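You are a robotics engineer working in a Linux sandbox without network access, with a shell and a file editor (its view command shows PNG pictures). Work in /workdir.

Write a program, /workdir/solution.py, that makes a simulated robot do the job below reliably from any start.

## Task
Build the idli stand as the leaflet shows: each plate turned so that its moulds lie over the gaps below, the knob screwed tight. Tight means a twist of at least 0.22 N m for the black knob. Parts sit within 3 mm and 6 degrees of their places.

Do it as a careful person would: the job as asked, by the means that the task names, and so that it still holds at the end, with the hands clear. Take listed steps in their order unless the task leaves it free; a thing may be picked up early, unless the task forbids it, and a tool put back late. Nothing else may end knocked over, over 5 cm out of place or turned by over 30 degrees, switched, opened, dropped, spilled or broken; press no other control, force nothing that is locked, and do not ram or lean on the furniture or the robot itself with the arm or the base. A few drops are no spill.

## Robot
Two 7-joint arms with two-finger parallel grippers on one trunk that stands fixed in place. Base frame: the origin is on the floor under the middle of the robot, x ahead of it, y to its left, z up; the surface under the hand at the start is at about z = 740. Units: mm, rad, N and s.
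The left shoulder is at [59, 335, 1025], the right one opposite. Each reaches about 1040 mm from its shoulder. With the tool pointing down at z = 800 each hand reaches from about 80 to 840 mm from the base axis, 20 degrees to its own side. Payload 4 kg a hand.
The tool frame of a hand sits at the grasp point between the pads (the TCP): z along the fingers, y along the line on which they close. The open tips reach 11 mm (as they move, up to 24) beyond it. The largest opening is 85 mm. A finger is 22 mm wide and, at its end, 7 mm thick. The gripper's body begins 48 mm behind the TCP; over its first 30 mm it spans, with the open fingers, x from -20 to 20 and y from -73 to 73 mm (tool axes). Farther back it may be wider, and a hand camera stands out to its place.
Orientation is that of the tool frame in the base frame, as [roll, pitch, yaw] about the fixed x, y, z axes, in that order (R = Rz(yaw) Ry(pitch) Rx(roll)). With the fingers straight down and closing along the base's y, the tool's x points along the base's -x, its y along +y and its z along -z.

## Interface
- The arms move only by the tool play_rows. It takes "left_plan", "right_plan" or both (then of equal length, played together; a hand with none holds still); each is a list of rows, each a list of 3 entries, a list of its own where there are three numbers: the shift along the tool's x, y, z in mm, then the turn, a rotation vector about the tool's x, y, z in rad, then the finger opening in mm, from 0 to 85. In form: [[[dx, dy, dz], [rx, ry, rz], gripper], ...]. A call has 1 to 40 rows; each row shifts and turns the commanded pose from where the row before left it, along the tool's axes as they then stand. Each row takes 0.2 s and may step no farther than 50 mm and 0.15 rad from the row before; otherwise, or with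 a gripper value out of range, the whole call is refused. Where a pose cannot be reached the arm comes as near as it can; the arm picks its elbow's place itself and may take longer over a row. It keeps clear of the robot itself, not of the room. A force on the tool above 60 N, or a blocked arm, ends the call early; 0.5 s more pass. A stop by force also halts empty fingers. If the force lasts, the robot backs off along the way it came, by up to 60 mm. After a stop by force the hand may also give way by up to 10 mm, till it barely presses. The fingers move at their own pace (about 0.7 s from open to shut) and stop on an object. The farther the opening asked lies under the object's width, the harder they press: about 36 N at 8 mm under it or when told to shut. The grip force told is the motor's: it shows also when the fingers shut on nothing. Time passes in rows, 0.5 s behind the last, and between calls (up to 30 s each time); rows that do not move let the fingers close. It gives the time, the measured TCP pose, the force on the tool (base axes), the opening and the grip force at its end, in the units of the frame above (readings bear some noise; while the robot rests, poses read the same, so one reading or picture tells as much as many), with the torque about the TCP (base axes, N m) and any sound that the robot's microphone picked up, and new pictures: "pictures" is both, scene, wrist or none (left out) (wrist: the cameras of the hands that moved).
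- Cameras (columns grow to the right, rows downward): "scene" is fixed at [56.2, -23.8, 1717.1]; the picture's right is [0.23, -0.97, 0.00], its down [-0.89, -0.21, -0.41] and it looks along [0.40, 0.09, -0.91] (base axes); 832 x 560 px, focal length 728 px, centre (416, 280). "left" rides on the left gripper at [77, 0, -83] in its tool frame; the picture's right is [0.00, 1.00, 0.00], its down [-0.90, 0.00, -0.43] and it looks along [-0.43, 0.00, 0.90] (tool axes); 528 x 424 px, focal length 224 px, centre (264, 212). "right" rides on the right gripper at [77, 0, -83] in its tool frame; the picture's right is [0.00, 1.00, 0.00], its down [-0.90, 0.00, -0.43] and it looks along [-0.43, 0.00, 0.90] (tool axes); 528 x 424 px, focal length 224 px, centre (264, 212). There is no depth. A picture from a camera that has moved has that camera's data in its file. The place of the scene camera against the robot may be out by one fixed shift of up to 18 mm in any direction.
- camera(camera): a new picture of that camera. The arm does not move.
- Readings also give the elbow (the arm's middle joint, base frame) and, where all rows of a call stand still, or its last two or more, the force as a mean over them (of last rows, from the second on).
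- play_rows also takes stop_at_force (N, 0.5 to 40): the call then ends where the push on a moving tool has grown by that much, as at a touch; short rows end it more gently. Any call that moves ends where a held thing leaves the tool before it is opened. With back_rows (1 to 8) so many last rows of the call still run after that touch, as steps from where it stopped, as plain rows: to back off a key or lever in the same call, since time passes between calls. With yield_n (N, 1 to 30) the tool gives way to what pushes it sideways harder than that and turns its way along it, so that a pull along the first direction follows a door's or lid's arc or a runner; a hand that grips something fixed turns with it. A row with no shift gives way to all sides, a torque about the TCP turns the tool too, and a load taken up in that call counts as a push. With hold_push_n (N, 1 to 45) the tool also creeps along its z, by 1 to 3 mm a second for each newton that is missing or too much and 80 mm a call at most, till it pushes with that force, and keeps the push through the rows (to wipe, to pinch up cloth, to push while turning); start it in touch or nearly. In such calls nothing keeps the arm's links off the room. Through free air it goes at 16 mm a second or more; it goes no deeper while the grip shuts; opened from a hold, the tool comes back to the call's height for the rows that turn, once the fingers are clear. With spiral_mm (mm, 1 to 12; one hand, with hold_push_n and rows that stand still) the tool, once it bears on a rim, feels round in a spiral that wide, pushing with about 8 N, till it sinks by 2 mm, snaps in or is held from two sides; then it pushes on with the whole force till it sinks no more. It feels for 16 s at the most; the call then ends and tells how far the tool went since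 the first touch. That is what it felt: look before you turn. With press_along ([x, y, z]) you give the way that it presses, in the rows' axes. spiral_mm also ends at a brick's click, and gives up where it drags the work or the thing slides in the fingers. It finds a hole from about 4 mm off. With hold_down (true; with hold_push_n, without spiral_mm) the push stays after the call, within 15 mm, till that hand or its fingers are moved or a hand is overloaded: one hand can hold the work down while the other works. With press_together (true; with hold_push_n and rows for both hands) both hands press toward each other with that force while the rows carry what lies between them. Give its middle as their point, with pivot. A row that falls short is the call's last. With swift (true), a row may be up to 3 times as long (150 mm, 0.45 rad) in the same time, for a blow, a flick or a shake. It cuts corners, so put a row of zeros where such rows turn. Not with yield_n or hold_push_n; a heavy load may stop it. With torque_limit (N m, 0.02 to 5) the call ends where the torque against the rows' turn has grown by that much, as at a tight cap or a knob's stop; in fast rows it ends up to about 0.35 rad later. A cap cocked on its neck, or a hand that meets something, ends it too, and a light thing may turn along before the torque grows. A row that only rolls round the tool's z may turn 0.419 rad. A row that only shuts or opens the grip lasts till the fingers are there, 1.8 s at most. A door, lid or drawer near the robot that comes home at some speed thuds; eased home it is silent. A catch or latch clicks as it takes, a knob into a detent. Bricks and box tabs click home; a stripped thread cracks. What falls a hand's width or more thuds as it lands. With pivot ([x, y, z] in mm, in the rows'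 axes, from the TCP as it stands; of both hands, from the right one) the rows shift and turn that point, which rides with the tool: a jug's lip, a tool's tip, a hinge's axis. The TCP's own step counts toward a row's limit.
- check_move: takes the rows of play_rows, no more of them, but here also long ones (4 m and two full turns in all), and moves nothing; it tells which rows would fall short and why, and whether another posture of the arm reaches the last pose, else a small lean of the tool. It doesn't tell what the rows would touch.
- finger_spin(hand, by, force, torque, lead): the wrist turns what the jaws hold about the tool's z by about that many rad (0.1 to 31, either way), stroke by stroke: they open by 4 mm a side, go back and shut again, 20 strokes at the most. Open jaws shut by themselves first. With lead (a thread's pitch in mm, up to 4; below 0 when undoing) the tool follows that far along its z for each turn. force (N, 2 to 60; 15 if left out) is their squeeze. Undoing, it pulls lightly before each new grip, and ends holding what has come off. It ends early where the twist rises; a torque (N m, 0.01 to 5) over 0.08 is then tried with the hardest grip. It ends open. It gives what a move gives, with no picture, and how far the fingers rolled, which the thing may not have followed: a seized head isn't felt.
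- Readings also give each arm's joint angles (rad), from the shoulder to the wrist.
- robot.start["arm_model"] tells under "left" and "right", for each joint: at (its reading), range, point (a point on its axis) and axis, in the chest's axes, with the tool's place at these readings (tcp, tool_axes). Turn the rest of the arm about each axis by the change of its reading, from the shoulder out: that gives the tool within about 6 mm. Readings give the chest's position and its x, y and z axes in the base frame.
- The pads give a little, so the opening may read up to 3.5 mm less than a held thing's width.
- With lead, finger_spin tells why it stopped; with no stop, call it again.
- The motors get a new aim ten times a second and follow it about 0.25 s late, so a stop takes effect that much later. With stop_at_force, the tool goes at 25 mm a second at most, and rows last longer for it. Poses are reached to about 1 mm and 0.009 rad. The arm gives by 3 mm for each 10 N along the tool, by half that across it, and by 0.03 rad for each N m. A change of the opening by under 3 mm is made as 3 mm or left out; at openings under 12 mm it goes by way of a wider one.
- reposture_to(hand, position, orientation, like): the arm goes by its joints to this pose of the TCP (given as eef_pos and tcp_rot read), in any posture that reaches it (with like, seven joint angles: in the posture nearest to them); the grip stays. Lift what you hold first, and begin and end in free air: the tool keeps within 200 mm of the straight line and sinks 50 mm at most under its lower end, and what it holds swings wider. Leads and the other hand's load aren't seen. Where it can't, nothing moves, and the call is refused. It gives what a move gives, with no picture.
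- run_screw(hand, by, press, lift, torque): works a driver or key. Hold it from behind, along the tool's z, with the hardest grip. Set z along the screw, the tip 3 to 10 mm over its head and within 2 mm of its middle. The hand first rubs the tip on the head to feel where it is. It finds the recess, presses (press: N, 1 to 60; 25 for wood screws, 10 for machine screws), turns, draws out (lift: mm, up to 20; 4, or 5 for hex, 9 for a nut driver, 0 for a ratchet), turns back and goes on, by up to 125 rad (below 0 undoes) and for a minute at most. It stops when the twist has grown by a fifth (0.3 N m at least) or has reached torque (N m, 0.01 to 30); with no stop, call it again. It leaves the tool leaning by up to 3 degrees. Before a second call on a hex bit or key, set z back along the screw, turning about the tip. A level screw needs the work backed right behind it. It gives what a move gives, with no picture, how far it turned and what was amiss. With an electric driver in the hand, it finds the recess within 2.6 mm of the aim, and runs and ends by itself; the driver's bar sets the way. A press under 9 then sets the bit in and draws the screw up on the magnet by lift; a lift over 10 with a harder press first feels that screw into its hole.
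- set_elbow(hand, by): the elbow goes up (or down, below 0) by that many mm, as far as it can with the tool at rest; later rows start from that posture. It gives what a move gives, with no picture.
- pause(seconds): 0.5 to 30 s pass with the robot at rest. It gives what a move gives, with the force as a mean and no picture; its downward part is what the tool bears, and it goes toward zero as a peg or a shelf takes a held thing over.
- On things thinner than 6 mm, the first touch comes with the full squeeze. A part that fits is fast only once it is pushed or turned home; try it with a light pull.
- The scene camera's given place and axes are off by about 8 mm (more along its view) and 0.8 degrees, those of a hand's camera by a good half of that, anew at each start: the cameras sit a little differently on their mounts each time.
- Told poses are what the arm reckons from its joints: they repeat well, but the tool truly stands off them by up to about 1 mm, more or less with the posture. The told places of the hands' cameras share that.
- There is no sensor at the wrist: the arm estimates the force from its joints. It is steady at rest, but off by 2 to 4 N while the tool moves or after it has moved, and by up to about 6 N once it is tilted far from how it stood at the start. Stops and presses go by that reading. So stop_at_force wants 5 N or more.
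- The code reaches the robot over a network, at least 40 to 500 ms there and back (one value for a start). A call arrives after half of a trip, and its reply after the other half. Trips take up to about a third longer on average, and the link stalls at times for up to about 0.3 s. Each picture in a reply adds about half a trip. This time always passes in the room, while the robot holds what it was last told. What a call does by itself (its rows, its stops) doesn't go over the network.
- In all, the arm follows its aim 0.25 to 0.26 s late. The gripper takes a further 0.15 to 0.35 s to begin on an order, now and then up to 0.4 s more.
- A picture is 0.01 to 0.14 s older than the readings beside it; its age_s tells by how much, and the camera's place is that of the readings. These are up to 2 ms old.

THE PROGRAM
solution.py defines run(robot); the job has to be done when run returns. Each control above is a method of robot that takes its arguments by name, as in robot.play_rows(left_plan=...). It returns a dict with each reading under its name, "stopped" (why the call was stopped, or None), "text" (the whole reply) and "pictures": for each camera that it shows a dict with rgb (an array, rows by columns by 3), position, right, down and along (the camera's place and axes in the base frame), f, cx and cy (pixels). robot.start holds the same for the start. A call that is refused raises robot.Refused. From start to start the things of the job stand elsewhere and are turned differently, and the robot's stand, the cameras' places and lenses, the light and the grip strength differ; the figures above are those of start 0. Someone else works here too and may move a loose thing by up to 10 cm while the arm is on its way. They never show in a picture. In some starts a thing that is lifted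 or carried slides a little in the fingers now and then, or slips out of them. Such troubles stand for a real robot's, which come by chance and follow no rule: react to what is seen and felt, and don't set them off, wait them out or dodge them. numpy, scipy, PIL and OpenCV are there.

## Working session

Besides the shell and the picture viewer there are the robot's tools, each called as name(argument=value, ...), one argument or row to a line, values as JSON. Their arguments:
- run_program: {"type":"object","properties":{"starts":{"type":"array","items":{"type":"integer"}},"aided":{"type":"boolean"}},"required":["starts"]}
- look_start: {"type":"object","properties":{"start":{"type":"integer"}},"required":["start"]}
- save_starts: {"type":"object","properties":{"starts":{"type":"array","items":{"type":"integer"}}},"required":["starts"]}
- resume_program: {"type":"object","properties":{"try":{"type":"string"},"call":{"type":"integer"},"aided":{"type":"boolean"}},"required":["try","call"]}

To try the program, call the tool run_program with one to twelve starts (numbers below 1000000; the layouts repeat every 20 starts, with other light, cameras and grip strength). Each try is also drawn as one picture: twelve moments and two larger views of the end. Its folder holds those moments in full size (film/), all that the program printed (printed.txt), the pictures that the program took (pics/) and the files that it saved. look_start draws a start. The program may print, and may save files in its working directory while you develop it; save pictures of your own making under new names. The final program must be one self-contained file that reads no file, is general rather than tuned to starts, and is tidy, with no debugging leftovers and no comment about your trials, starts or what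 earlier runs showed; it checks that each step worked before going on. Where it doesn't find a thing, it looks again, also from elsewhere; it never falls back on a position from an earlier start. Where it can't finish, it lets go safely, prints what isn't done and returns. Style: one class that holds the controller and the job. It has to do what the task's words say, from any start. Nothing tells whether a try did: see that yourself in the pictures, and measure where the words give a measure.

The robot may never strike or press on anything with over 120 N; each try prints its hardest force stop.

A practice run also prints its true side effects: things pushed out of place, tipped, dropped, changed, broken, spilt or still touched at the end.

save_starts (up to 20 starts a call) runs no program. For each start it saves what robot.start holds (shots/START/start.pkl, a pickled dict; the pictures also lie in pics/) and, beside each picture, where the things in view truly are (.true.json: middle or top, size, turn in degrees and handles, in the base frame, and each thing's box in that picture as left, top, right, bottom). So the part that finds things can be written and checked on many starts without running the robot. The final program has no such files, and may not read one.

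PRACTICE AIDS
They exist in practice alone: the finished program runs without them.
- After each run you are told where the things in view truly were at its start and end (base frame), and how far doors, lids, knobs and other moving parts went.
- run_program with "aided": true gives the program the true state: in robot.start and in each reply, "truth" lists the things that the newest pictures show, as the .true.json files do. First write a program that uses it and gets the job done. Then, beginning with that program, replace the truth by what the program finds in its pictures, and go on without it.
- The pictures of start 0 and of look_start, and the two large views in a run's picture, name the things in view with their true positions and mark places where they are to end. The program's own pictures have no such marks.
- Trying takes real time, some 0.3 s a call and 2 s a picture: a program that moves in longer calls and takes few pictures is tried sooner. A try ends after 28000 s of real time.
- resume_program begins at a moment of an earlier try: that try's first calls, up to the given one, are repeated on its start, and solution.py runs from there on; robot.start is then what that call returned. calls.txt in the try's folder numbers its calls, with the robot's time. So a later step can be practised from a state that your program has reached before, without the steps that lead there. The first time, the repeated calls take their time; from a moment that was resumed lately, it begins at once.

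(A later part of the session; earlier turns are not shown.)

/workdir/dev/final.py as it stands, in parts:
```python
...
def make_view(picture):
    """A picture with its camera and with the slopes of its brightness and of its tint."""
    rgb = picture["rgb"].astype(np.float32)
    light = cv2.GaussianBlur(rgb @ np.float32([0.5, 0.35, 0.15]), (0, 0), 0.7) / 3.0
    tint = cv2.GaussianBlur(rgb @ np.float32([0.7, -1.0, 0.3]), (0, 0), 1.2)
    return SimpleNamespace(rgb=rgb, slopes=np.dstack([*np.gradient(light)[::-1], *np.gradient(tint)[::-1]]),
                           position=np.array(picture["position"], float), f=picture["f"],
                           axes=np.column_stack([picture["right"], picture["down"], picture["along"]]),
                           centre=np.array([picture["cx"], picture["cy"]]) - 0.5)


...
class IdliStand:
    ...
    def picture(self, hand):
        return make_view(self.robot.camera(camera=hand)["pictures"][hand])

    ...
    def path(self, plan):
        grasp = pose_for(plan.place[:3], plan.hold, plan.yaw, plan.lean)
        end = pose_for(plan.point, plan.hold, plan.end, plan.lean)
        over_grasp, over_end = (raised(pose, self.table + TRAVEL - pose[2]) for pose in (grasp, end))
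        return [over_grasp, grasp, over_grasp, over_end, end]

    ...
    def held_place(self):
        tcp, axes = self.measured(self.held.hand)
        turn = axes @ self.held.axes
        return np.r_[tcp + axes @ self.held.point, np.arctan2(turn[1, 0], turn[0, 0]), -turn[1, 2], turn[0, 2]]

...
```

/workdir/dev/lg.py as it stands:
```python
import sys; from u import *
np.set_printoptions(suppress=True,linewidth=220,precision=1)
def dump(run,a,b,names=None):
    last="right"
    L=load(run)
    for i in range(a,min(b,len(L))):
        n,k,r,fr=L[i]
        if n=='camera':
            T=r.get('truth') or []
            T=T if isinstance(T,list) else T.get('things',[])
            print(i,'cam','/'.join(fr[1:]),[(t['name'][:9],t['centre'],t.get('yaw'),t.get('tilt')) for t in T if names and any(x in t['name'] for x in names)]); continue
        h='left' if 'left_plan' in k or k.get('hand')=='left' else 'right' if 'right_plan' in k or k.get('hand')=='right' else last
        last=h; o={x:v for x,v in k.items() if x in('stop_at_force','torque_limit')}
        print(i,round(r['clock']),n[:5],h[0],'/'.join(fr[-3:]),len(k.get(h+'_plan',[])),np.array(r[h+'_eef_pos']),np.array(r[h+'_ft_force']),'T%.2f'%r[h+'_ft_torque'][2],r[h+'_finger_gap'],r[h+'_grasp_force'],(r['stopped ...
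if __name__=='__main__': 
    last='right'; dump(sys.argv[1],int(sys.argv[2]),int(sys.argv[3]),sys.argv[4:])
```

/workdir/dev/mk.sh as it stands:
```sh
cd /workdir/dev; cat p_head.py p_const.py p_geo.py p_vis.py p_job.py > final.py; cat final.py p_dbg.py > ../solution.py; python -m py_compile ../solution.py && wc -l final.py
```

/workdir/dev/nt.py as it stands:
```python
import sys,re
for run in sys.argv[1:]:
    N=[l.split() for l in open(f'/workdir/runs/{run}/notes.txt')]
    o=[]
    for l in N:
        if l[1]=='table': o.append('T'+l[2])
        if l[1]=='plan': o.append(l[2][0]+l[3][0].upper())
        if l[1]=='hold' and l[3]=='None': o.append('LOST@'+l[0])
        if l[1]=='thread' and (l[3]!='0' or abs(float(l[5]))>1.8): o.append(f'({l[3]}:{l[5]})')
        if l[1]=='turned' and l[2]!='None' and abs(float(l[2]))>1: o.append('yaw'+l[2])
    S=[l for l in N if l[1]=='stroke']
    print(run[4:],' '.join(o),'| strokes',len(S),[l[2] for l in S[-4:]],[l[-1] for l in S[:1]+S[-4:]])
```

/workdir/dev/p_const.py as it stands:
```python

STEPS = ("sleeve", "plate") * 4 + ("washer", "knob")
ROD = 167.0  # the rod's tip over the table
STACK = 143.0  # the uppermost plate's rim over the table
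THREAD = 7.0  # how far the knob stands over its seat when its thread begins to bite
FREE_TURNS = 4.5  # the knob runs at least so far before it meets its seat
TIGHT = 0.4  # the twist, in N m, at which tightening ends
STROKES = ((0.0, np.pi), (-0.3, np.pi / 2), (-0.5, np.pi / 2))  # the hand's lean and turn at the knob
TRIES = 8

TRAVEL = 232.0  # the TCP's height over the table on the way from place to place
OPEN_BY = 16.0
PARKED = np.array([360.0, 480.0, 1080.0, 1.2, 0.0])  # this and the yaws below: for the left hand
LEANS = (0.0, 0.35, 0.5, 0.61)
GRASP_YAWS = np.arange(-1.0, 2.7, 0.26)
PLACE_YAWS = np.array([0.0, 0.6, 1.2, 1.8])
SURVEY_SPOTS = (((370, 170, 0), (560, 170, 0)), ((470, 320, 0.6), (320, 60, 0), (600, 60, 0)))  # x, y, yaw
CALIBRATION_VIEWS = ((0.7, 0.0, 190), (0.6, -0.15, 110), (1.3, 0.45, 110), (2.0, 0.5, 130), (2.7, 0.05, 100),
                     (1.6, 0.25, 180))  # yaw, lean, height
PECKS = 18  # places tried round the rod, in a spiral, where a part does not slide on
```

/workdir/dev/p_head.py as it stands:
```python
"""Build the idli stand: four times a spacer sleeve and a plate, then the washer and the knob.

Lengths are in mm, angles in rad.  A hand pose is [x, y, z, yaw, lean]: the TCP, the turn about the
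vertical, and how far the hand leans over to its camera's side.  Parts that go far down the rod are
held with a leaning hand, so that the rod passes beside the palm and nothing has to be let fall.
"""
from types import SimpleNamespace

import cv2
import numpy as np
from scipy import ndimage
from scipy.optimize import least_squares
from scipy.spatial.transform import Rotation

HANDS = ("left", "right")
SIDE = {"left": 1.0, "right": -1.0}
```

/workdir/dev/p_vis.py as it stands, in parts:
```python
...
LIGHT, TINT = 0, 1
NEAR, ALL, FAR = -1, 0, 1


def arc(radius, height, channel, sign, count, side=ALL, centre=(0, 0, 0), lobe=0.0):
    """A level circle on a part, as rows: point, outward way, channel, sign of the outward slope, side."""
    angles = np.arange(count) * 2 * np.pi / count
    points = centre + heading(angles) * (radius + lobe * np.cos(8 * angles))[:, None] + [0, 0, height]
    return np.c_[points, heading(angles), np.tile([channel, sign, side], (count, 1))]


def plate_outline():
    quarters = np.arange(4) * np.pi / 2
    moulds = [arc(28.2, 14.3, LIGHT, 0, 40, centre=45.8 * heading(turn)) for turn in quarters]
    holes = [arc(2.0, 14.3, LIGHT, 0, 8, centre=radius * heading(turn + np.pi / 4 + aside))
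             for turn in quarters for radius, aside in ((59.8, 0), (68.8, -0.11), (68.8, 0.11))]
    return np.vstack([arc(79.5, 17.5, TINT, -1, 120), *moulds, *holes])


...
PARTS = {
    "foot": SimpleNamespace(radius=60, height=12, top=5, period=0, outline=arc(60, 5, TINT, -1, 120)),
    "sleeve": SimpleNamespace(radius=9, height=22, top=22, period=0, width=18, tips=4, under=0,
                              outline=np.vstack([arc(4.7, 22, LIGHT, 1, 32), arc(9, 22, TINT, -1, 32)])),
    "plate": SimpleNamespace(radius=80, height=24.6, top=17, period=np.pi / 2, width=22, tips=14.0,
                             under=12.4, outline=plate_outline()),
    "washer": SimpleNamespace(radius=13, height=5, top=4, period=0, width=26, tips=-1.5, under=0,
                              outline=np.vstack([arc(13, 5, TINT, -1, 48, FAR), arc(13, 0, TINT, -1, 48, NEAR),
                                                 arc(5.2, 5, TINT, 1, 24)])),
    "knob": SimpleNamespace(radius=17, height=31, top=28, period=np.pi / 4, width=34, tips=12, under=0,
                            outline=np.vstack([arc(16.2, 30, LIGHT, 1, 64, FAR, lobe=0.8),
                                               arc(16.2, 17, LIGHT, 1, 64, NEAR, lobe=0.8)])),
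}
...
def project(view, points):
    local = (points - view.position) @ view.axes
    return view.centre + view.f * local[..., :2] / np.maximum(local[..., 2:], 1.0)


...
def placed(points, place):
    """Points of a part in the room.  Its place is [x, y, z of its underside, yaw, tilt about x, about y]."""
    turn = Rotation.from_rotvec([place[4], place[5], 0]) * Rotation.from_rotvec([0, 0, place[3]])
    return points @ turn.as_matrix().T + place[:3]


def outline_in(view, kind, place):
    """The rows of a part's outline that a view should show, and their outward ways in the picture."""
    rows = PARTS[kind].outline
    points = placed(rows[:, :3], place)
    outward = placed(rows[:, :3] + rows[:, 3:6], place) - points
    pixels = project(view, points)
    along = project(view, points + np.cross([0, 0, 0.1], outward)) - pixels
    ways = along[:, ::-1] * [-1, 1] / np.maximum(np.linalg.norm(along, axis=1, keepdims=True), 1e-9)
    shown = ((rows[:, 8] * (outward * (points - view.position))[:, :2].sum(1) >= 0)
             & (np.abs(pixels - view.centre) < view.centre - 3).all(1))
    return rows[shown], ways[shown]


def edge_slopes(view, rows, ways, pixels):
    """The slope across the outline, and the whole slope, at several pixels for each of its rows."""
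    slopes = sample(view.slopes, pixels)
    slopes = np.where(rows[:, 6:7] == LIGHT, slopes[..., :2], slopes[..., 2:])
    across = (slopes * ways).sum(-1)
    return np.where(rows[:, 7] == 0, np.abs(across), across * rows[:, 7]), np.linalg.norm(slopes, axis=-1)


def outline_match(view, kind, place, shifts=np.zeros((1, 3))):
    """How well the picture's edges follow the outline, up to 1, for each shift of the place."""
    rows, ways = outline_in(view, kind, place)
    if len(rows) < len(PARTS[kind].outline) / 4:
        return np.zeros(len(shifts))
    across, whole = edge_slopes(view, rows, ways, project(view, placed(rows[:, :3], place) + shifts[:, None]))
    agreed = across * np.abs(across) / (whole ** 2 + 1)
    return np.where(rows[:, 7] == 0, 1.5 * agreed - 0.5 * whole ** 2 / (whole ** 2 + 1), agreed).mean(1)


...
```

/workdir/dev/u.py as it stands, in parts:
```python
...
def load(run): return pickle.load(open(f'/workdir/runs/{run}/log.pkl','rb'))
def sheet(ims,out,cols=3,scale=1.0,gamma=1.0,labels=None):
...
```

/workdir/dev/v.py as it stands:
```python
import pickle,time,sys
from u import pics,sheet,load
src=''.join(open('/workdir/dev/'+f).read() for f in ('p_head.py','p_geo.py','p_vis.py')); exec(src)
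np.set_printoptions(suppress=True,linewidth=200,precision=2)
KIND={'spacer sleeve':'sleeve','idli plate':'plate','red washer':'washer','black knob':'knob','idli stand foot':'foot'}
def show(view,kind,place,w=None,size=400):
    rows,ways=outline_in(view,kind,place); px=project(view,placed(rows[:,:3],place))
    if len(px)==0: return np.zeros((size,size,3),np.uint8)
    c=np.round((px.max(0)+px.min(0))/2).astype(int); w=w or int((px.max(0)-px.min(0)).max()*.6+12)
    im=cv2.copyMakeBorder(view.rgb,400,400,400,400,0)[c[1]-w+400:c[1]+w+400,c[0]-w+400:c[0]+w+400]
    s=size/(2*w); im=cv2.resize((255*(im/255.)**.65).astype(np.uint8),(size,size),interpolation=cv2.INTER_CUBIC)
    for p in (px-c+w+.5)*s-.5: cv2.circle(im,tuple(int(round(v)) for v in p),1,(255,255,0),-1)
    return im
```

```bash
cd /workdir/dev; mv nt.py notes.py; rm -rf __pycache__; python sl.py $(cd ../runs; ls -d 01[12]_*) 2>&1| cut -c1-160 | tail -40; python lg.py 012_start8 527 592 2>&1| cut -c1-170 | tail -66
```

```text
011_start1 172 carry 4 thread/travel  plate dt4 [ 0.6  0.4 -4.6] tilt 1 gap 20.5 32.1 
011_start1 173 carry 4 thread/travel  plate dt6 [  13.2   43.5 -162.5] tilt 7 gap 0.0 26.8 thud
011_start3 344 carry 10 thread/travel k knob dt3 [ 0.6 -0.6 -0.9] tilt 6 gap 32.6 22.1 
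012_start13 129 carry 2 thread/rise  plate dt3 [ -0.7  -1.7 -93.3] tilt 0 gap 0.0 27.0 
012_start13 251 carry 6 thread/rise sleeve dt4 [-0.6  0.9  2.2] tilt 1 gap 16.6 38.1 
012_start13 257 carry 6 put_back/put_down sleeve dt9 [-2.6  0.7  0.4] tilt 3 gap 16.3 37.9 
012_start13 291 carry 7 thread/rise sleeve dt4 [-0.3  0.3 -7. ] tilt 1 gap 16.6 38.3 
012_start13 454 carry 12 thread/rise washer dt3 [  -1.3   -0.3 -140.6] tilt 0 gap 0.0 31.0 
012_start8 260 carry 7 thread/rise  plate dt4 [ 0.8 -1.2 -6.4] tilt 0 gap 20.4 43.8 
012_start9 155 carry 3 thread/move sleeve dt8 [ 1.8 -1.4  0.7] tilt 1 gap 16.8 33.7 
012_start9 188 carry 4 thread/travel  plate dt7 [ 0.1  0.7 -4.8] tilt 1 gap 20.4 33.9 
527 775 play_ l turn_knob/shift_by/move 2 [589.2  14.6 933.9] [-2.9  1.2  0.1] T-0.04 34.0 43.8 
528 777 play_ l screw_knob/turn_knob/grip 1 [590.6  15.4 935.1] [-1.2  0.2  1.1] T-0.05 50.0 0.1 
529 783 play_ l build/screw_knob/move 26 [590.9  15.3 936.2] [-0.4 -0.4 -0.3] T0.01 50.0 0.0 
530 784 play_ l build/screw_knob/move 1 [590.8  15.2 935.8] [-0.8  0.4 -1.4] T-0.03 50.0 0.1 
531 785 pause l build/screw_knob/look 0 [590.7  15.1 935.9] [-0.9  0.4 -1.1] T-0.03 50.0 0.1 
532 cam screw_knob/look/picture []
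533 786 play_ l bring/shift_by/move 1 [589.4  15.5 932.1] [-0.5  0.1  0.8] T0.02 50.0 0.0 
534 787 play_ l bring/shift_by/move 1 [589.2  15.4 932.3] [-0.6  0.3  0.7] T0.03 50.0 0.1 
535 788 play_ l screw_knob/turn_knob/grip 1 [588.8  15.8 932.7] [-0.3  0.1  0.7] T-0.08 33.7 43.7 
536 790 play_ l press/shift_by/move 3 [588.8  15.8 932.6] [-4.1  2.4 15.7] T-0.09 33.7 44.1 
537 790 play_ l press/shift_by/move 1 [588.7  15.8 932.6] [-1.2  1.  15. ] T-0.07 33.7 43.8 
538 796 play_ l screw_knob/turn_knob/move 26 [589.3  15.7 932.2] [ 1.7  0.8 13.8] T-0.11 33.7 44.7 
539 798 play_ l turn_knob/shift_by/move 4 [592.9  16.8 932.5] [-3.5  0.9 -2.5] T-0.12 33.7 43.8 
540 800 play_ l screw_knob/turn_knob/grip 1 [592.7  17.1 932.5] [-1.4  0.5  0.8] T-0.13 50.0 0.1 
541 806 play_ l build/screw_knob/move 26 [593.   16.8 934.5] [-2.1 -0.5  0.5] T-0.06 50.0 0.0 
542 807 play_ l build/screw_knob/move 1 [593.5  16.9 935. ] [-0.9  0.   0.7] T-0.05 50.0 0.0 
543 808 pause l build/screw_knob/look 0 [593.6  16.8 935.1] [-1.3  0.2  0.5] T-0.06 50.0 0.1 
544 cam screw_knob/look/picture []
545 809 play_ l bring/shift_by/move 1 [591.4  16.8 931.6] [-1.1  0.7  1.8] T-0.01 50.0 0.0 
546 810 play_ l bring/shift_by/move 1 [591.4  16.8 931.8] [-1.2  0.7  1.7] T-0.01 50.0 0.1 
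547 812 play_ l screw_knob/turn_knob/grip 1 [591.6  17.5 932.7] [-1.2  0.   1.6] T0.04 33.7 41.7 
548 813 play_ l press/shift_by/move 3 [591.6  17.5 932.6] [-5.3  2.6 16.9] T0.03 33.7 42.5 
549 814 play_ l press/shift_by/move 1 [591.5  17.5 932.6] [-2.8  1.4 16.1] T0.00 33.7 42.1 
550 820 play_ l screw_knob/turn_knob/move 26 [592.   17.4 932.3] [-1.   1.3 15.2] T-0.04 33.7 42.0 
551 821 play_ l turn_knob/shift_by/move 4 [595.7  18.5 932.6] [-3.8 -0.5 -2.5] T-0.10 33.7 41.8 
552 823 play_ l screw_knob/turn_knob/grip 1 [595.9  18.3 932.5] [-2.3 -0.9  1.3] T-0.16 50.3 0.0 
553 828 play_ l build/screw_knob/move 26 [596.3  17.8 934.9] [-1.9 -0.5  0.7] T-0.05 50.3 0.1 
554 829 play_ l build/screw_knob/move 1 [596.5  18.2 934.8] [-1.2 -0.3  0.6] T0.01 50.3 0.1 
555 830 pause l build/screw_knob/look 0 [596.5  18.2 934.8] [-1.2  0.1  0.5] T0.02 50.3 0.1 
556 cam screw_knob/look/picture []
557 832 play_ l bring/shift_by/move 1 [594.3  19.5 931.8] [-0.5 -0.6  1.3] T0.00 50.3 0.1 
558 833 play_ l screw_knob/turn_knob/grip 1 [594.3  19.8 932.1] [-0.6  0.6  2.1] T-0.07 33.7 43.9 
559 835 play_ l press/shift_by/move 3 [594.3  19.7 932. ] [-4.3  2.9 17. ] T-0.04 33.7 43.5 
560 836 play_ l press/shift_by/move 1 [594.2  19.7 932. ] [-2.1  1.6 18. ] T-0.07 33.7 43.9 
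561 842 play_ l screw_knob/turn_knob/move 26 [595.1  19.1 931.4] [-0.9  2.5 15.5] T0.21 33.7 44.1 
562 843 play_ l turn_knob/shift_by/move 4 [599.1  19.4 931.6] [-3.4 -0.2 -4.9] T0.03 33.7 43.7 
563 845 play_ l screw_knob/turn_knob/grip 1 [600.   19.6 931.5] [-2.7  0.2  1.3] T0.04 50.0 0.0 
564 851 play_ l build/screw_knob/move 26 [601.3  20.  934. ] [-0.1  1.1  0.2] T-0.03 50.0 0.0 
565 852 play_ l build/screw_knob/move 1 [601.1  19.5 934.1] [ 0.4  2.  -0.5] T-0.06 50.0 0.1 
566 853 pause l build/screw_knob/look 0 [601.   19.5 934.2] [ 0.5  2.1 -0.4] T-0.04 50.0 0.1 
567 cam screw_knob/look/picture []
568 854 play_ l bring/shift_by/move 1 [598.9  20.6 931.3] [0.3 1.2 0.4] T0.01 50.0 0.1 
569 855 play_ l bring/shift_by/move 1 [598.7  18.8 930.7] [0.3 1.7 0.4] T0.01 50.0 0.0 
570 855 play_ l bring/shift_by/move 1 [599.2  19.3 931.2] [0.1 1.7 0.4] T-0.02 50.0 0.0 
571 857 play_ l screw_knob/turn_knob/grip 1 [599.4  19.7 931.4] [-1.4  3.7  0.7] T-0.03 33.7 42.1 
572 859 play_ l press/shift_by/move 3 [599.4  19.7 931.3] [-3.9  4.5 15.1] T-0.03 33.7 41.8 
573 861 play_ l screw_knob/turn_knob/move 26 [601.4  18.2 931.2] [-0.7 -0.3  1.8] T-0.08 33.7 41.4 stopped in row 7 (left hand): the torque grew by t
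574 862 play_ l turn_knob/shift_by/move 1 [601.4  18.2 931.2] [-0.8 -1.2  1.5] T-0.06 33.7 42.1 
575 863 play_ l screw_knob/turn_knob/grip 1 [601.6  18.9 931.3] [-1.  -0.1  1.1] T-0.11 50.3 0.1 
576 865 play_ l build/screw_knob/move 6 [599.3  19.6 930.8] [ 0.6 -0.6 -0.1] T-0.10 50.3 0.1 
577 866 play_ l build/screw_knob/move 1 [599.2  20.1 930.4] [ 0.6 -1.   1.6] T-0.02 50.3 0.0 
578 867 pause l build/screw_knob/look 0 [599.1  20.  930.6] [ 0.4 -1.1  1.4] T-0.02 50.3 0.0 
579 cam screw_knob/look/picture []
580 868 play_ l bring/shift_by/move 1 [600.7  17.6 930. ] [-0.1 -0.6  1.3] T0.02 50.3 0.1 
581 869 play_ l bring/shift_by/move 1 [601.8  18.1 931.6] [-0.3 -0.9 -0.1] T-0.08 50.3 0.1 
582 870 play_ l bring/shift_by/move 1 [600.8  17.6 931.2] [ 0.1 -0.8  0.3] T-0.02 50.3 0.0 
583 872 play_ l screw_knob/turn_knob/grip 1 [601.1  18.1 930.9] [-1.3  1.4  0.8] T-0.03 33.7 43.7 
584 873 play_ l press/shift_by/move 3 [601.1  18.  930.9] [-5.5  3.9 15.7] T-0.06 33.7 44.1 
585 874 play_ l press/shift_by/move 1 [601.   18.1 930.9] [-2.2  1.4 14.3] T-0.01 33.7 43.9 
586 879 play_ l screw_knob/turn_knob/move 26 [599.9  15.5 930.6] [ 0.4 -0.1  0.7] T-0.11 33.7 43.4 stopped in row 17 (left hand): the torque grew by 
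587 880 play_ l turn_knob/shift_by/move 1 [599.9  15.5 930.6] [-0.6  0.1  0.5] T-0.03 33.7 44.1 
588 881 play_ l screw_knob/turn_knob/grip 1 [600.   15.3 930.7] [ 0.  -0.5  0.8] T-0.04 50.0 0.0 
589 882 play_ l rise/shift_by/move 2 [599.8  15.3 972.8] [-1.1  0.4 -0.7] T-0.06 50.0 0.1 
590 886 play_ l park/move 14 [ 360.5  480.4 1080.9] [-0.5 -0.8  0.5] T0.03 85.1 0.1 
591 888 repos l park 0 [ 359.7  480.  1080. ] [ 0.  -0.8  1.1] T-0.09 85.1 0.0 
```

```bash
cd /workdir; sed -n '569,574p' runs/012_start8/calls.txt | cut -c1-150; cat > solution.py <<'E'
import numpy as np
def run(robot):
    def rep(tag,r):
        T={t['name']:t for t in r.get('truth') or []}
        k=T.get('black knob',{}); f=T.get('idli stand foot',{})
        print(tag,np.round(r['left_eef_pos'],1),round(r['left_tcp_rot'][2],3),r['left_ft_force'],r['left_ft_torque'][2],k.get('yaw'),f.get('yaw'),f.get('centre'),r.get('heard',''),(r['stopped'] or '')[:30])
    rep('s',robot.start)
    r=robot.play_rows(left_plan=[[[0,0,4],[0,0,0],0]]*5); rep('p',r)
    for i in range(14):
        r=robot.play_rows(left_plan=[[[0,0,0],[0,0,0.05],0]]*2); rep(i,r)
    r=robot.play_rows(left_plan=[[[0,0,4],[0,0,0],0]]*2); rep('p',r)
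    for i in range(8):
        r=robot.play_rows(left_plan=[[[0,0,0],[0,0,0.05],0]]*2); rep(i,r)
E
```

```text
569 854.6 s play_rows
570 855.4 s play_rows
571 857.3 s play_rows
572 858.6 s play_rows
573 861.0 s play_rows
574 861.8 s play_rows
```

resume_program(
  try="012_start8",
  call=571,
  aided=true,
)

```text
start 8: the program ran to its end; ended at 883 s after 24 calls; force stops 0; side effects: idli knob is still touched; picture: runs/014_start8/film.png
truly, at the start (base frame, mm): idli stand foot middle [583.0, 14.0, 823.0], turned 87.0 degrees; spacer sleeve middle [397.0, -60.0, 751.0], turned 85.0 degrees; idli plate middle [438.0, 208.0, 752.0], turned 106.0 degrees; spacer sleeve middle [399.0, -20.0, 751.0], turned 60.0 degrees; idli plate middle [407.0, -256.0, 752.0], turned 6.0 degrees; spacer sleeve middle [439.0, -104.0, 751.0], turned -112.0 degrees; idli plate middle [646.0, 223.0, 752.0], turned 83.0 degrees; spacer sleeve middle [684.0, 21.0, 751.0], turned 3.0 degrees; idli plate middle [634.0, -259.0, 752.0], turned -22.0 degrees; red washer middle [612.0, -84.0, 742.0], turned -179.0 degrees; black knob middle [466.0, -45.0, 755.0], turned 156.0 degrees; samosa middle [500.0, -430.0, 757.0], turned 21.0 degrees; samosa middle [416.0, -430.0, 757.0], turned 7.0 degrees; chilli chutney middle [580.0, -431.0, 757.0], turned -65.0 degrees; steel tray middle [495.0, -470.0, 745.0], turned 90.0 degrees; samosa middle [491.0, -510.0, 757.0], turned -166.0 degrees
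truly, at the end (base frame, mm): idli stand foot middle [603.0, 17.0, 823.0], turned 46.0 degrees; spacer sleeve middle [604.0, 17.0, 831.0], turned 83.0 degrees; idli plate middle [604.0, 17.0, 808.0], turned 35.0 degrees; spacer sleeve middle [603.0, 17.0, 797.0], turned 60.0 degrees; idli plate middle [603.0, 17.0, 876.0], turned -56.0 degrees; spacer sleeve middle [603.0, 17.0, 866.0], turned -131.0 degrees; idli plate middle [603.0, 17.0, 842.0], turned 80.0 degrees; spacer sleeve middle [604.0, 17.0, 763.0], turned -42.0 degrees; idli plate middle [604.0, 17.0, 774.0], turned -9.0 degrees; red washer middle [603.0, 17.0, 891.0], turned 146.0 degrees; black knob middle [603.0, 17.0, 909.0], turned 70.0 degrees; leaflet middle [895.0, 31.0, 873.0], turned -101.0 degrees; samosa middle [406.0, -510.0, 757.0], turned -180.0 degrees; samosa middle [416.0, -430.0, 757.0], turned 7.0 degrees; samosa middle [491.0, -510.0, 757.0], turned -166.0 degrees; samosa middle [500.0, -430.0, 757.0], turned 21.0 degrees
s [599.5  19.8 931.3] -0.231 [-1.4, 3.7, 0.7] -0.03 169.0 77.0 [599.0, 20.0, 824.0]  
p [599.4  19.7 931.2] -0.23 [-7.9, 7.3, 27.1] -0.05 169.0 77.0 [599.0, 20.0, 823.0]  
0 [600.4  19.5 931.3] -0.325 [-8.3, 5.7, 26.5] 0.08 164.0 76.0 [600.0, 20.0, 823.0]  
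1 [600.6  19.5 931.2] -0.417 [-7.8, 6.5, 28.1] 0.07 159.0 75.0 [601.0, 20.0, 823.0]  
2 [600.9  19.6 931.2] -0.516 [-6.4, 5.7, 28.0] 0.16 153.0 75.0 [601.0, 20.0, 823.0]  
3 [601.   19.5 931.1] -0.616 [-5.3, 5.1, 28.3] 0.21 148.0 75.0 [601.0, 20.0, 823.0]  
4 [601.3  19.5 931.1] -0.717 [-5.2, 6.0, 27.4] 0.23 142.0 75.0 [602.0, 20.0, 823.0]  
5 [602.   19.4 931.1] -0.815 [-3.9, 3.7, 26.6] 0.24 137.0 74.0 [602.0, 20.0, 823.0]  
6 [602.   19.4 931. ] -0.913 [-2.4, 3.5, 26.6] 0.31 131.0 74.0 [602.0, 20.0, 823.0]  
7 [602.   19.4 930.9] -1.011 [-2.9, 3.9, 26.2] 0.44 126.0 74.0 [602.0, 20.0, 823.0]  
8 [602.4  19.3 930.9] -1.112 [-2.8, 2.4, 24.2] 0.47 120.0 74.0 [602.0, 20.0, 823.0]  
9 [603.1  17.8 930.6] -1.206 [-1.5, 0.3, 22.8] 0.48 115.0 70.0 [603.0, 18.0, 823.0]  
10 [603.1  17.8 930.6] -1.311 [-1.0, -0.1, 23.7] 0.55 109.0 70.0 [603.0, 18.0, 823.0]  
11 [603.1  17.7 930.5] -1.407 [0.0, 0.6, 24.1] 0.55 104.0 69.0 [603.0, 17.0, 823.0]  
12 [603.1  17.2 930.6] -1.506 [0.5, 1.0, 24.2] 0.46 98.0 64.0 [603.0, 17.0, 823.0]  
13 [602.6  16.8 930.5] -1.607 [0.3, -0.6, 24.9] 0.51 93.0 59.0 [603.0, 16.0, 823.0]  
p [602.7  16.8 930.5] -1.614 [-3.3, 1.2, 36.1] 0.29 92.0 59.0 [603.0, 16.0, 823.0]  
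0 [602.8  16.7 929.5] -1.705 [-3.2, 1.2, 33.6] 0.66 91.0 59.0 [603.0, 16.0, 823.0]  
1 [602.5  16.5 929. ] -1.806 [-3.0, -0.1, 32.6] 0.63 88.0 59.0 [603.0, 16.0, 823.0]  
2 [602.9  16.2 928.7] -1.902 [-1.5, -1.1, 31.9] 0.57 84.0 57.0 [603.0, 16.0, 823.0]  
3 [603.3  16.2 927.5] -2.007 [-0.3, -0.2, 31.4] 0.57 83.0 57.0 [603.0, 16.0, 823.0]  
4 [602.8  16.1 926.3] -2.1 [1.5, -0.7, 29.1] 0.66 82.0 57.0 [603.0, 16.0, 823.0]  
5 [602.9  16.1 925.8] -2.199 [0.2, -0.6, 30.6] 0.75 80.0 55.0 [603.0, 16.0, 823.0]  
6 [602.8  16.2 925.4] -2.302 [-0.6, -0.9, 30.3] 0.61 75.0 51.0 [603.0, 16.0, 823.0]  
7 [603.1  16.6 925.3] -2.403 [-0.6, -1.3, 27.9] 0.56 70.0 46.0 [603.0, 17.0, 823.0]
```

```bash
cd /workdir/dev; python - <<'E'
from u import *
import glob,os
np.set_printoptions(suppress=True,linewidth=220,precision=2)
for d in sorted(glob.glob('../runs/01[12]_*')):
    L=load(os.path.basename(d)); a=[];b=[];h=None
    for i,(n,k,r,fr) in enumerate(L):
        if fr[-2:]==['turn_knob','move'] or (fr[-2:]==['screw_knob','move'] and 'torque_limit' in k):
            h='left' if 'left_plan' in k else 'right'
            a.append(r[h+'_ft_torque'][2] if not r['stopped'] else np.nan); b.append(L[i-1][2][h+'_ft_torque'][2]); g=r[h+'_grasp_force']
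    if h: print(d[8:],h,g,'\n  end',np.array(a),'\n  beg',np.array(b))
E
```

```text
011_start11 left 34.8 
  end [0.13 0.24 0.17 0.27 0.11 0.2  0.17 0.22 0.21 0.19 0.2  0.18  nan] 
  beg [ 0.08 -0.06  0.21  0.16  0.23  0.01  0.01  0.1   0.    0.02  0.13  0.08 -0.18]
011_start2 left 25.4 
  end [-0.14 -0.04 -0.04  0.09  0.   -0.04 -0.06 -0.02  0.06  0.08  0.04  0.2    nan   nan   nan] 
  beg [-0.14 -0.07  0.   -0.1   0.08  0.11 -0.09  0.   -0.05  0.07 -0.08 -0.05  0.07  0.04 -0.01]
011_start3 right 21.9 
  end [-0.01 -0.05  0.01  0.11  0.07 -0.02  0.02 -0.01  0.02  0.01 -0.03  0.08   nan   nan] 
  beg [ 0.01 -0.12 -0.06 -0.1   0.05  0.1  -0.01  0.18  0.12  0.01 -0.07  0.04 -0.1  -0.02]
011_start4 left 35.1 
  end [-0.04  0.06 -0.01  0.    0.03  0.09 -0.08 -0.12 -0.02  0.06 -0.02  0.05   nan   nan] 
  beg [-0.08 -0.09 -0.07 -0.08 -0.19 -0.05 -0.02 -0.08 -0.08 -0.07 -0.04 -0.07 -0.06 -0.15]
011_start5 left 21.6 
  end [ 0.23 -0.03  0.02 -0.07 -0.03 -0.16  0.07  0.14 -0.06 -0.09 -0.05  0.21   nan   nan] 
  beg [ 0.12  0.03 -0.09 -0.12 -0.05 -0.02 -0.16 -0.05  0.07 -0.06 -0.09 -0.08  0.04 -0.08]
012_start10 left 34.4 
  end [-0.05  0.06  0.1   0.06 -0.01 -0.13  0.03  0.05  0.07  0.01  0.01  0.17   nan   nan] 
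  beg [-0.12  0.24 -0.03  0.05  0.13 -0.02 -0.09 -0.08 -0.06 -0.16 -0.12 -0.06  0.09  0.13]
012_start11 left 34.9 
  end [0.1  0.14 0.26 0.02 0.25 0.05 0.2  0.18 0.1  0.25 0.32 0.09 0.23 0.17 0.32 0.14 0.12 0.16 0.17 0.15 0.17 0.11 0.17 0.23  nan 0.41  nan  nan] 
  beg [ 0.18  0.07  0.24  0.15  0.16 -0.08  0.08  0.19  0.1   0.09  0.16  0.01  0.1   0.09  0.11  0.03  0.25  0.02  0.11  0.07  0.21  0.03  0.24  0.09  0.08  0.04  0.02 -0.09]
012_start12 right 26.0 
  end [ 0.27  0.26  0.02  0.19  0.24  0.13  0.1   0.17  0.01 -0.04  0.17  0.14   nan   nan] 
  beg [ 0.18 -0.02  0.05  0.04  0.04  0.06  0.04  0.06  0.02  0.05 -0.01  0.16  0.08 -0.11]
012_start13 left 38.3 
  end [-0.09  0.19 -0.03  0.02 -0.01  0.02  0.18  0.08  0.02  0.    0.07  0.07   nan   nan] 
  beg [ 0.08 -0.18  0.3   0.08  0.01  0.17  0.03 -0.14 -0.1   0.14  0.08 -0.08  0.14 -0.07]
012_start14 left 37.6 
  end [-0.09  0.02 -0.14 -0.06 -0.1  -0.18 -0.15 -0.07  0.13  0.07 -0.18  0.19   nan   nan] 
  beg [-0.08 -0.09 -0.14 -0.05  0.03 -0.12 -0.09  0.02  0.12 -0.03  0.05  0.05 -0.04 -0.05]
012_start15 left 37.5 
  end [0.21 0.09 0.03 0.07 0.05 0.12 0.19 0.07 0.13 0.19 0.1  0.04  nan  nan] 
  beg [ 0.11 -0.05  0.11  0.16  0.16  0.1   0.13  0.21  0.15  0.01  0.03  0.05  0.16  0.06]
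012_start16 right 42.2 
  end [-0.13 -0.03 -0.02 -0.1  -0.12 -0.08  0.05 -0.09  0.16 -0.01 -0.01  0.13   nan  0.33   nan   nan] 
  beg [-0.03 -0.12  0.01 -0.01  0.02  0.01 -0.08  0.11  0.05 -0.03  0.   -0.05  0.07  0.11 -0.11 -0.02]
012_start17 right 22.0 
  end [0.11 0.32 0.16 0.18 0.16 0.11 0.23 0.29 0.05 0.14 0.13 0.16  nan  nan] 
  beg [0.19 0.11 0.18 0.1  0.06 0.08 0.12 0.24 0.2  0.12 0.22 0.12 0.12 0.1 ]
012_start6 left 34.2 
  end [-0.06  0.01 -0.05 -0.03 -0.03 -0.06 -0.04 -0.08 -0.13 -0.1  -0.09  0.05   nan   nan] 
  beg [-0.15 -0.11 -0.13 -0.07 -0.09 -0.19 -0.05 -0.1  -0.16 -0.19 -0.14 -0.16 -0.16 -0.08]
012_start8 left 43.4 
  end [-0.02 -0.1   0.    0.01 -0.02 -0.05  0.01 -0.01  0.02 -0.11 -0.04  0.21   nan   nan] 
  beg [-0.11 -0.07 -0.11 -0.07  0.05 -0.14 -0.08 -0.09  0.01 -0.07  0.   -0.07 -0.03 -0.01]
012_start9 right 33.8 
  end [ 0.11 -0.01  0.04 -0.04 -0.09 -0.03 -0.04  0.02 -0.09  0.    0.09 -0.04   nan   nan] 
  beg [ 0.06  0.05 -0.04 -0.12  0.07 -0.12  0.1   0.07 -0.03  0.15  0.11  0.1   0.03  0.01]
```

```bash
cd /workdir/dev; cat > rp.py <<'E'
# replay a logged try with its own program; collect the inputs of check_hold
import sys,pickle,os
from u import *
class Fake:
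    class Refused(Exception): pass
    def __init__(s,L): s.L=L; s.i=0; s.start=s.un(L[0][2])
    def un(s,r):
        r=dict(r); r['pictures']={k:dict(v,rgb=cv2.imdecode(np.frombuffer(v['rgb'],np.uint8),1)) for k,v in r['pictures'].items()}; return r
    def __getattr__(s,n):
        def call(**k):
            s.i+=1; assert s.L[s.i][0]==n,(s.i,n); return s.un(s.L[s.i][2])
        return call
for run in sys.argv[1:]:
    G={}; exec(open(f'../runs/{run}/solution.py').read(),G); G['print']=lambda *a:None
    L=load(run); f=Fake(L); out=[]; C=G['IdliStand']; old=C.check_hold
    def ch(self,view):
        out.append((f.i,self.held.kind,self.held.lean,self.held_place(),{k:v for k,v in vars(view).items() if k!='slopes'},L[f.i][2].get('truth'))); out[-1][4]['rgb']=view.rgb.astype(np.uint8)
        return old(self,view)
    C.check_hold=ch
    try: C(f).run()
    except Exception as e: print(run,'diverged',e)
    pickle.dump(out,open(f'hold_{run}.pkl','wb')); print(run,len(out),flush=True)
E
time (python rp.py 012_start13 012_start8 012_start6 & python rp.py 012_start9 012_start11 012_start14; wait)
```

```text
012_start9 22
012_start13 23
012_start11 20
012_start8 21
012_start14 20
012_start6 20
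real	1m28.160s
user	2m38.360s
sys	0m1.981s
```

```bash
cd /workdir/dev; cat > h1.py <<'E'
exec(open('v.py').read().replace("'p_head.py',","'p_head.py','p_const.py',"))
import glob
def mk(d):
    v=make_view(dict(rgb=d['rgb'],position=d['position'],right=d['axes'][:,0],down=d['axes'][:,1],along=d['axes'][:,2],f=d['f'],cx=d['centre'][0]+.5,cy=d['centre'][1]+.5)); return v
H=[(f[5:-4],)+h for f in sorted(glob.glob('hold_*.pkl')) for h in pickle.load(open(f,'rb'))]
if __name__=='__main__':
    ims=[];lab=[]
    for run,i,kind,lean,place,d,T in H:
        if run in('012_start13',) and kind!='plate' or (run=='012_start9' and kind=='sleeve' and lean>.4):
            ims.append(show(mk(d),kind,place,w=60,size=260)); lab.append(f'{run[4:]} {i} {kind} {lean}')
    sheet(ims[:20],'o.png',cols=5,labels=lab)
E
python h1.py
```

```text
(no output)
```

View /workdir/dev/o.png

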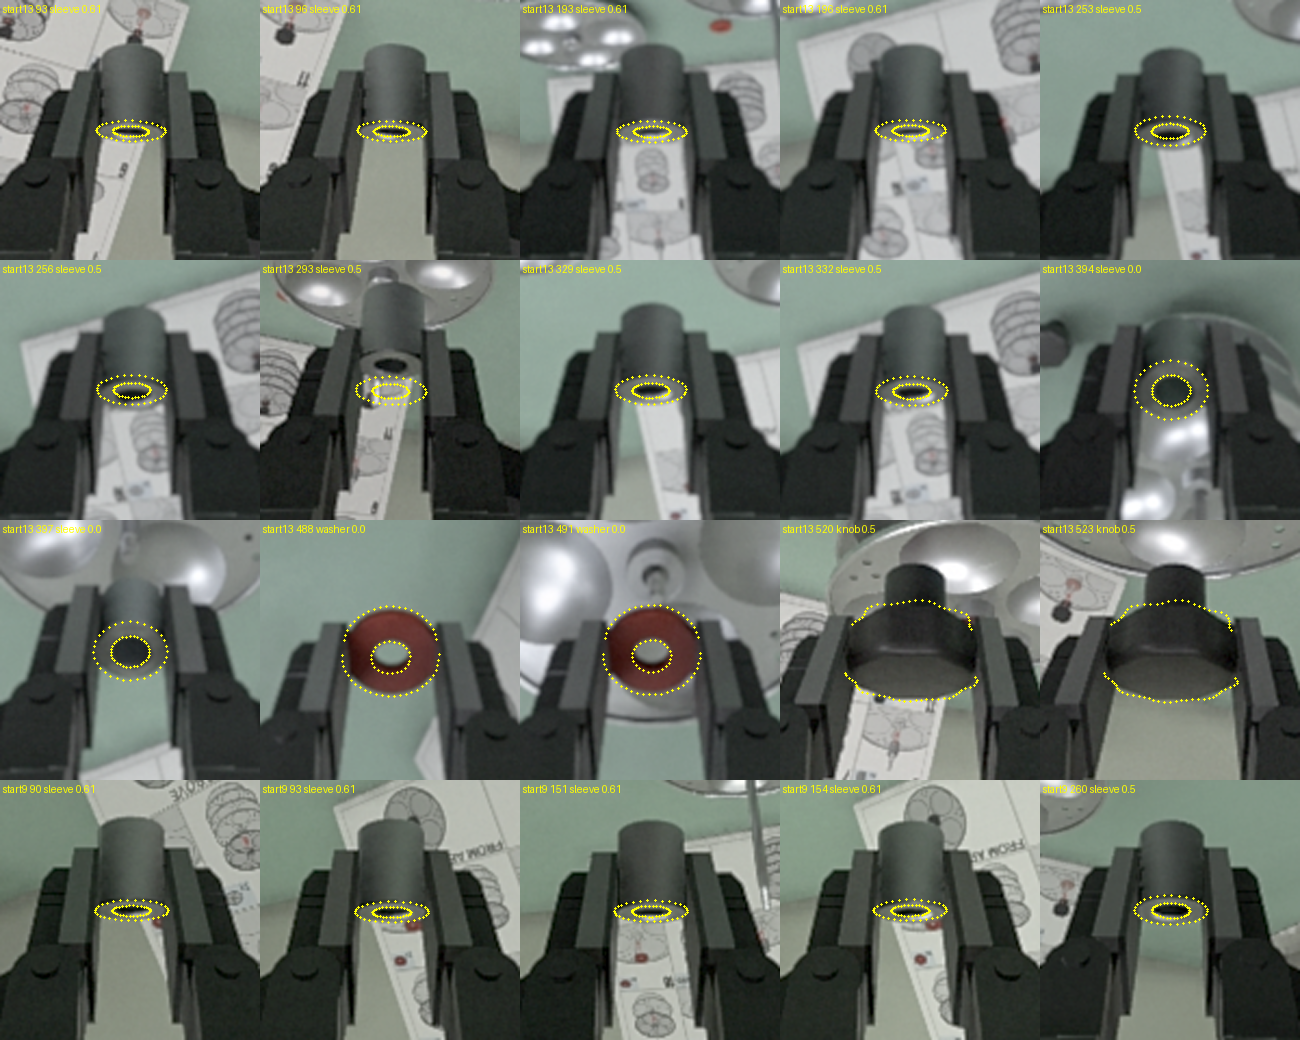

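```bash
cd /workdir/dev; mkdir -p old; cp p_*.py old/; python - <<'E'
s=open('p_vis.py').read()
s=s.replace('''NEAR, ALL, FAR = -1, 0, 1
''','''LOWER, ALL, UPPER, FLANK = -1, 0, 1, 2
''')
s=s.replace('''def plate_outline():''','''def drum(radius, bottom, top, channel, sign, count, lobe=0.0):
    """The rows that make up a cylinder's silhouette, from whichever side it is seen."""
    flanks = [arc(radius, height, channel, sign, 32, FLANK) for height in np.arange(bottom + 3, top - 2, 2.0)]
    return np.vstack([arc(radius, top, channel, sign, count, UPPER, lobe=lobe),
                      arc(radius, bottom, channel, sign, count, LOWER, lobe=lobe), *flanks])


def plate_outline():''')
s=s.replace('''outline=np.vstack([arc(4.7, 22, LIGHT, 1, 32), arc(9, 22, TINT, -1, 32)])),''','''outline=np.vstack([arc(4.7, 22, LIGHT, 1, 32), drum(9, 0, 22, TINT, -1, 32)])),''')
s=s.replace('''outline=np.vstack([arc(13, 5, TINT, -1, 48, FAR), arc(13, 0, TINT, -1, 48, NEAR),
                                                 arc(5.2, 5, TINT, 1, 24)])),''','''outline=np.vstack([arc(5.2, 5, TINT, 1, 24), drum(13, 0, 5, TINT, -1, 48)])),''')
s=s.replace('''outline=np.vstack([arc(16.2, 30, LIGHT, 1, 64, FAR, lobe=0.8),
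                                               arc(16.2, 17, LIGHT, 1, 64, NEAR, lobe=0.8)])),''','''outline=drum(16.2, 17, 30, LIGHT, 1, 64, lobe=0.8)),''')
a=s.index('def outline_in'); b=s.index('def edge_slopes')
s=s[:a]+'''def outline_in(view, kind, place):
    """The rows of a part's outline that a view should show, and their outward ways in the picture."""
    rows = PARTS[kind].outline
    points, side = placed(rows[:, :3], place), rows[:, 8]
    outward, axis = placed(rows[:, 3:6], place) - place[:3], placed([0, 0, 1], place) - place[:3]
    sight, pixels = points - view.position, project(view, points)
    along = np.where(side[:, None] == FLANK, axis, np.cross(axis, outward))
    ways = (project(view, points + 0.1 * along) - pixels)[:, ::-1] * [-1, 1]
    ways *= np.sign((ways * (project(view, points + outward) - pixels)).sum(1, keepdims=True))
    facing = (outward * sight).sum(1) / np.linalg.norm(np.cross(sight, axis), axis=1)
    inside = (np.abs(pixels - view.centre) < view.centre - 3).all(1)
    shown = np.where(side == FLANK, np.abs(facing) < 0.1, side * facing * (sight @ axis) <= 0)
    shown &= inside & (inside.mean() > 0.25)
    return rows[shown], ways[shown] / np.maximum(np.linalg.norm(ways[shown], axis=1, keepdims=True), 1e-9)


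'''+s[b:]
s=s.replace('''    if len(rows) < len(PARTS[kind].outline) / 4:
        return np.zeros(len(shifts))''','''    if not len(rows):
        return np.zeros(len(shifts))''')
open('p_vis.py','w').write(s)
E
cat > h2.py <<'E'
exec(open('h1.py').read().split("if __name__")[0])
S=PARTS['sleeve']
bore=arc(4.7,22,LIGHT,1,32)
V={'tint':np.vstack([bore,drum(9,0,22,TINT,-1,32)]),'light':np.vstack([bore,drum(9,0,22,LIGHT,1,32)]),'uns':np.vstack([bore,drum(9,0,22,LIGHT,0,32)]),'both':np.vstack([bore,drum(9,0,22,LIGHT,1,32),drum(9,0,22,TINT,-1,32)])}
zs=np.arange(-12,3.1,.5); sh=np.outer(zs,[0,0,1])
R={k:[] for k in V}
for run,i,kind,lean,place,d,T in H:
    v=mk(d)
    if kind=='sleeve':
        for k in V:
            S.outline=V[k]; m=outline_match(v,kind,place,sh); far=np.abs(zs-zs[m.argmax()])>2.5
            R[k].append((zs[m.argmax()],m.max(),m[far].max()))
    else:
        m=outline_match(v,kind,place,sh); far=np.abs(zs-zs[m.argmax()])>2.5
        R.setdefault(kind,[]).append((zs[m.argmax()],m.max(),m[far].max()))
for k in R:
    a=np.array(R[k]); print(k); print(' z',a[:,0]); print(' best min/med %.2f %.2f  margin min %.2f'%(a[:,1].min(),np.median(a[:,1]),(a[:,1]-a[:,2]).min()),np.sort(a[:,1])[:6])
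E
python h2.py
```

```text
tint
 z [-0.5  0.   0.  -0.5  0.   0.   0.  -1.   0.   0.   0.   0.5  1.   1.  -7.5 -0.5  0.   0.5  0.   0.   0.  -0.5  0.   0.   0.5  0.   0.  -0.5  0.5 -0.5 -0.5 -0.5 -0.5  0.   1.  -0.5  0.   0.   0.
  0.   0.  -0.5 -1.  -0.5  0.   0.   0.5  0.   0.   0.   0. ]
 best min/med 0.15 0.38  margin min 0.11 [0.15 0.15 0.22 0.23 0.23 0.23]
light
 z [ 0.   0.   0.  -0.5  0.   0.  -0.5 -0.5  0.   0.   0.   0.5  1.   1.5 -7.   0.   0.5  1.   0.   0.   0.   0.   0.   0.   0.5  0.   0.5 -0.5  0.5 -0.5 -0.5  0.  -0.5  0.   1.   0.   0.   0.   0.
  0.   0.   0.  -0.5 -0.5  0.   0.   0.5  0.   0.   0.   0. ]
 best min/med 0.12 0.50  margin min 0.08 [0.12 0.21 0.35 0.35 0.38 0.39]
uns
 z [ 0.   0.   0.  -0.5  0.   0.   0.5 -0.5  0.   0.   0.   0.5  1.   1.5 -7.   0.   0.5  1.   0.   0.   0.   0.   0.   0.   0.5  0.   0.5 -0.5  0.5 -0.5 -0.5  0.  -0.5  0.5  1.   0.   0.   0.   0.
  0.   0.  -0.5 -0.5 -0.5  0.   0.   0.5  0.   0.   0.   0. ]
 best min/med 0.53 0.65  margin min 0.24 [0.53 0.55 0.56 0.56 0.57 0.58]
both
 z [ 0.   0.   0.  -0.5  0.   0.  -1.  -0.5  0.   0.   0.   0.5  1.   1.5 -7.   0.   0.5  1.   0.   0.   0.   0.   0.   0.   0.5  0.   0.5 -0.5  0.5 -0.5 -0.5  0.  -0.5 -0.5  1.   0.   0.   0.   0.
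  0.   0.   0.  -0.5 -0.5  0.   0.   0.5  0.   0.   0.   0. ]
 best min/med 0.01 0.34  margin min 0.03 [0.01 0.06 0.17 0.19 0.19 0.21]
plate
 z [ 0.5  0.5  0.  -0.5  0.5 -1.5  0.   1.5  0.   0.   0.5 -0.5 -1.   1.   0.  -1.   0.5  0.  -0.5  0.5  0.5  0.   0.   0.5  0.   0.   0.5  0.  -0.5  0.5 -0.5  0.5  0.5  0.   0.5 -0.5 -7.  -0.5  0.
  0.5 -0.5  0.   0.   0.5 -5.   0.   0.5  0.5 -0.5  0.   0. ]
 best min/med 0.38 0.49  margin min 0.15 [0.38 0.4  0.44 0.44 0.44 0.45]
washer
 z [-1.  -0.5 -1.5 -1.  -1.  -1.  -1.  -1.  -0.5 -1.5  0.   0. ]
 best min/med 0.81 0.86  margin min 0.17 [0.81 0.83 0.83 0.83 0.84 0.85]
knob
 z [0.5 0.  0.  0.  0.  0.5 0.  0.  0.5 1.  0.5 0.5]
 best min/med 0.38 0.51  margin min 0.19 [0.38 0.4  0.46 0.49 0.5  0.51]
```

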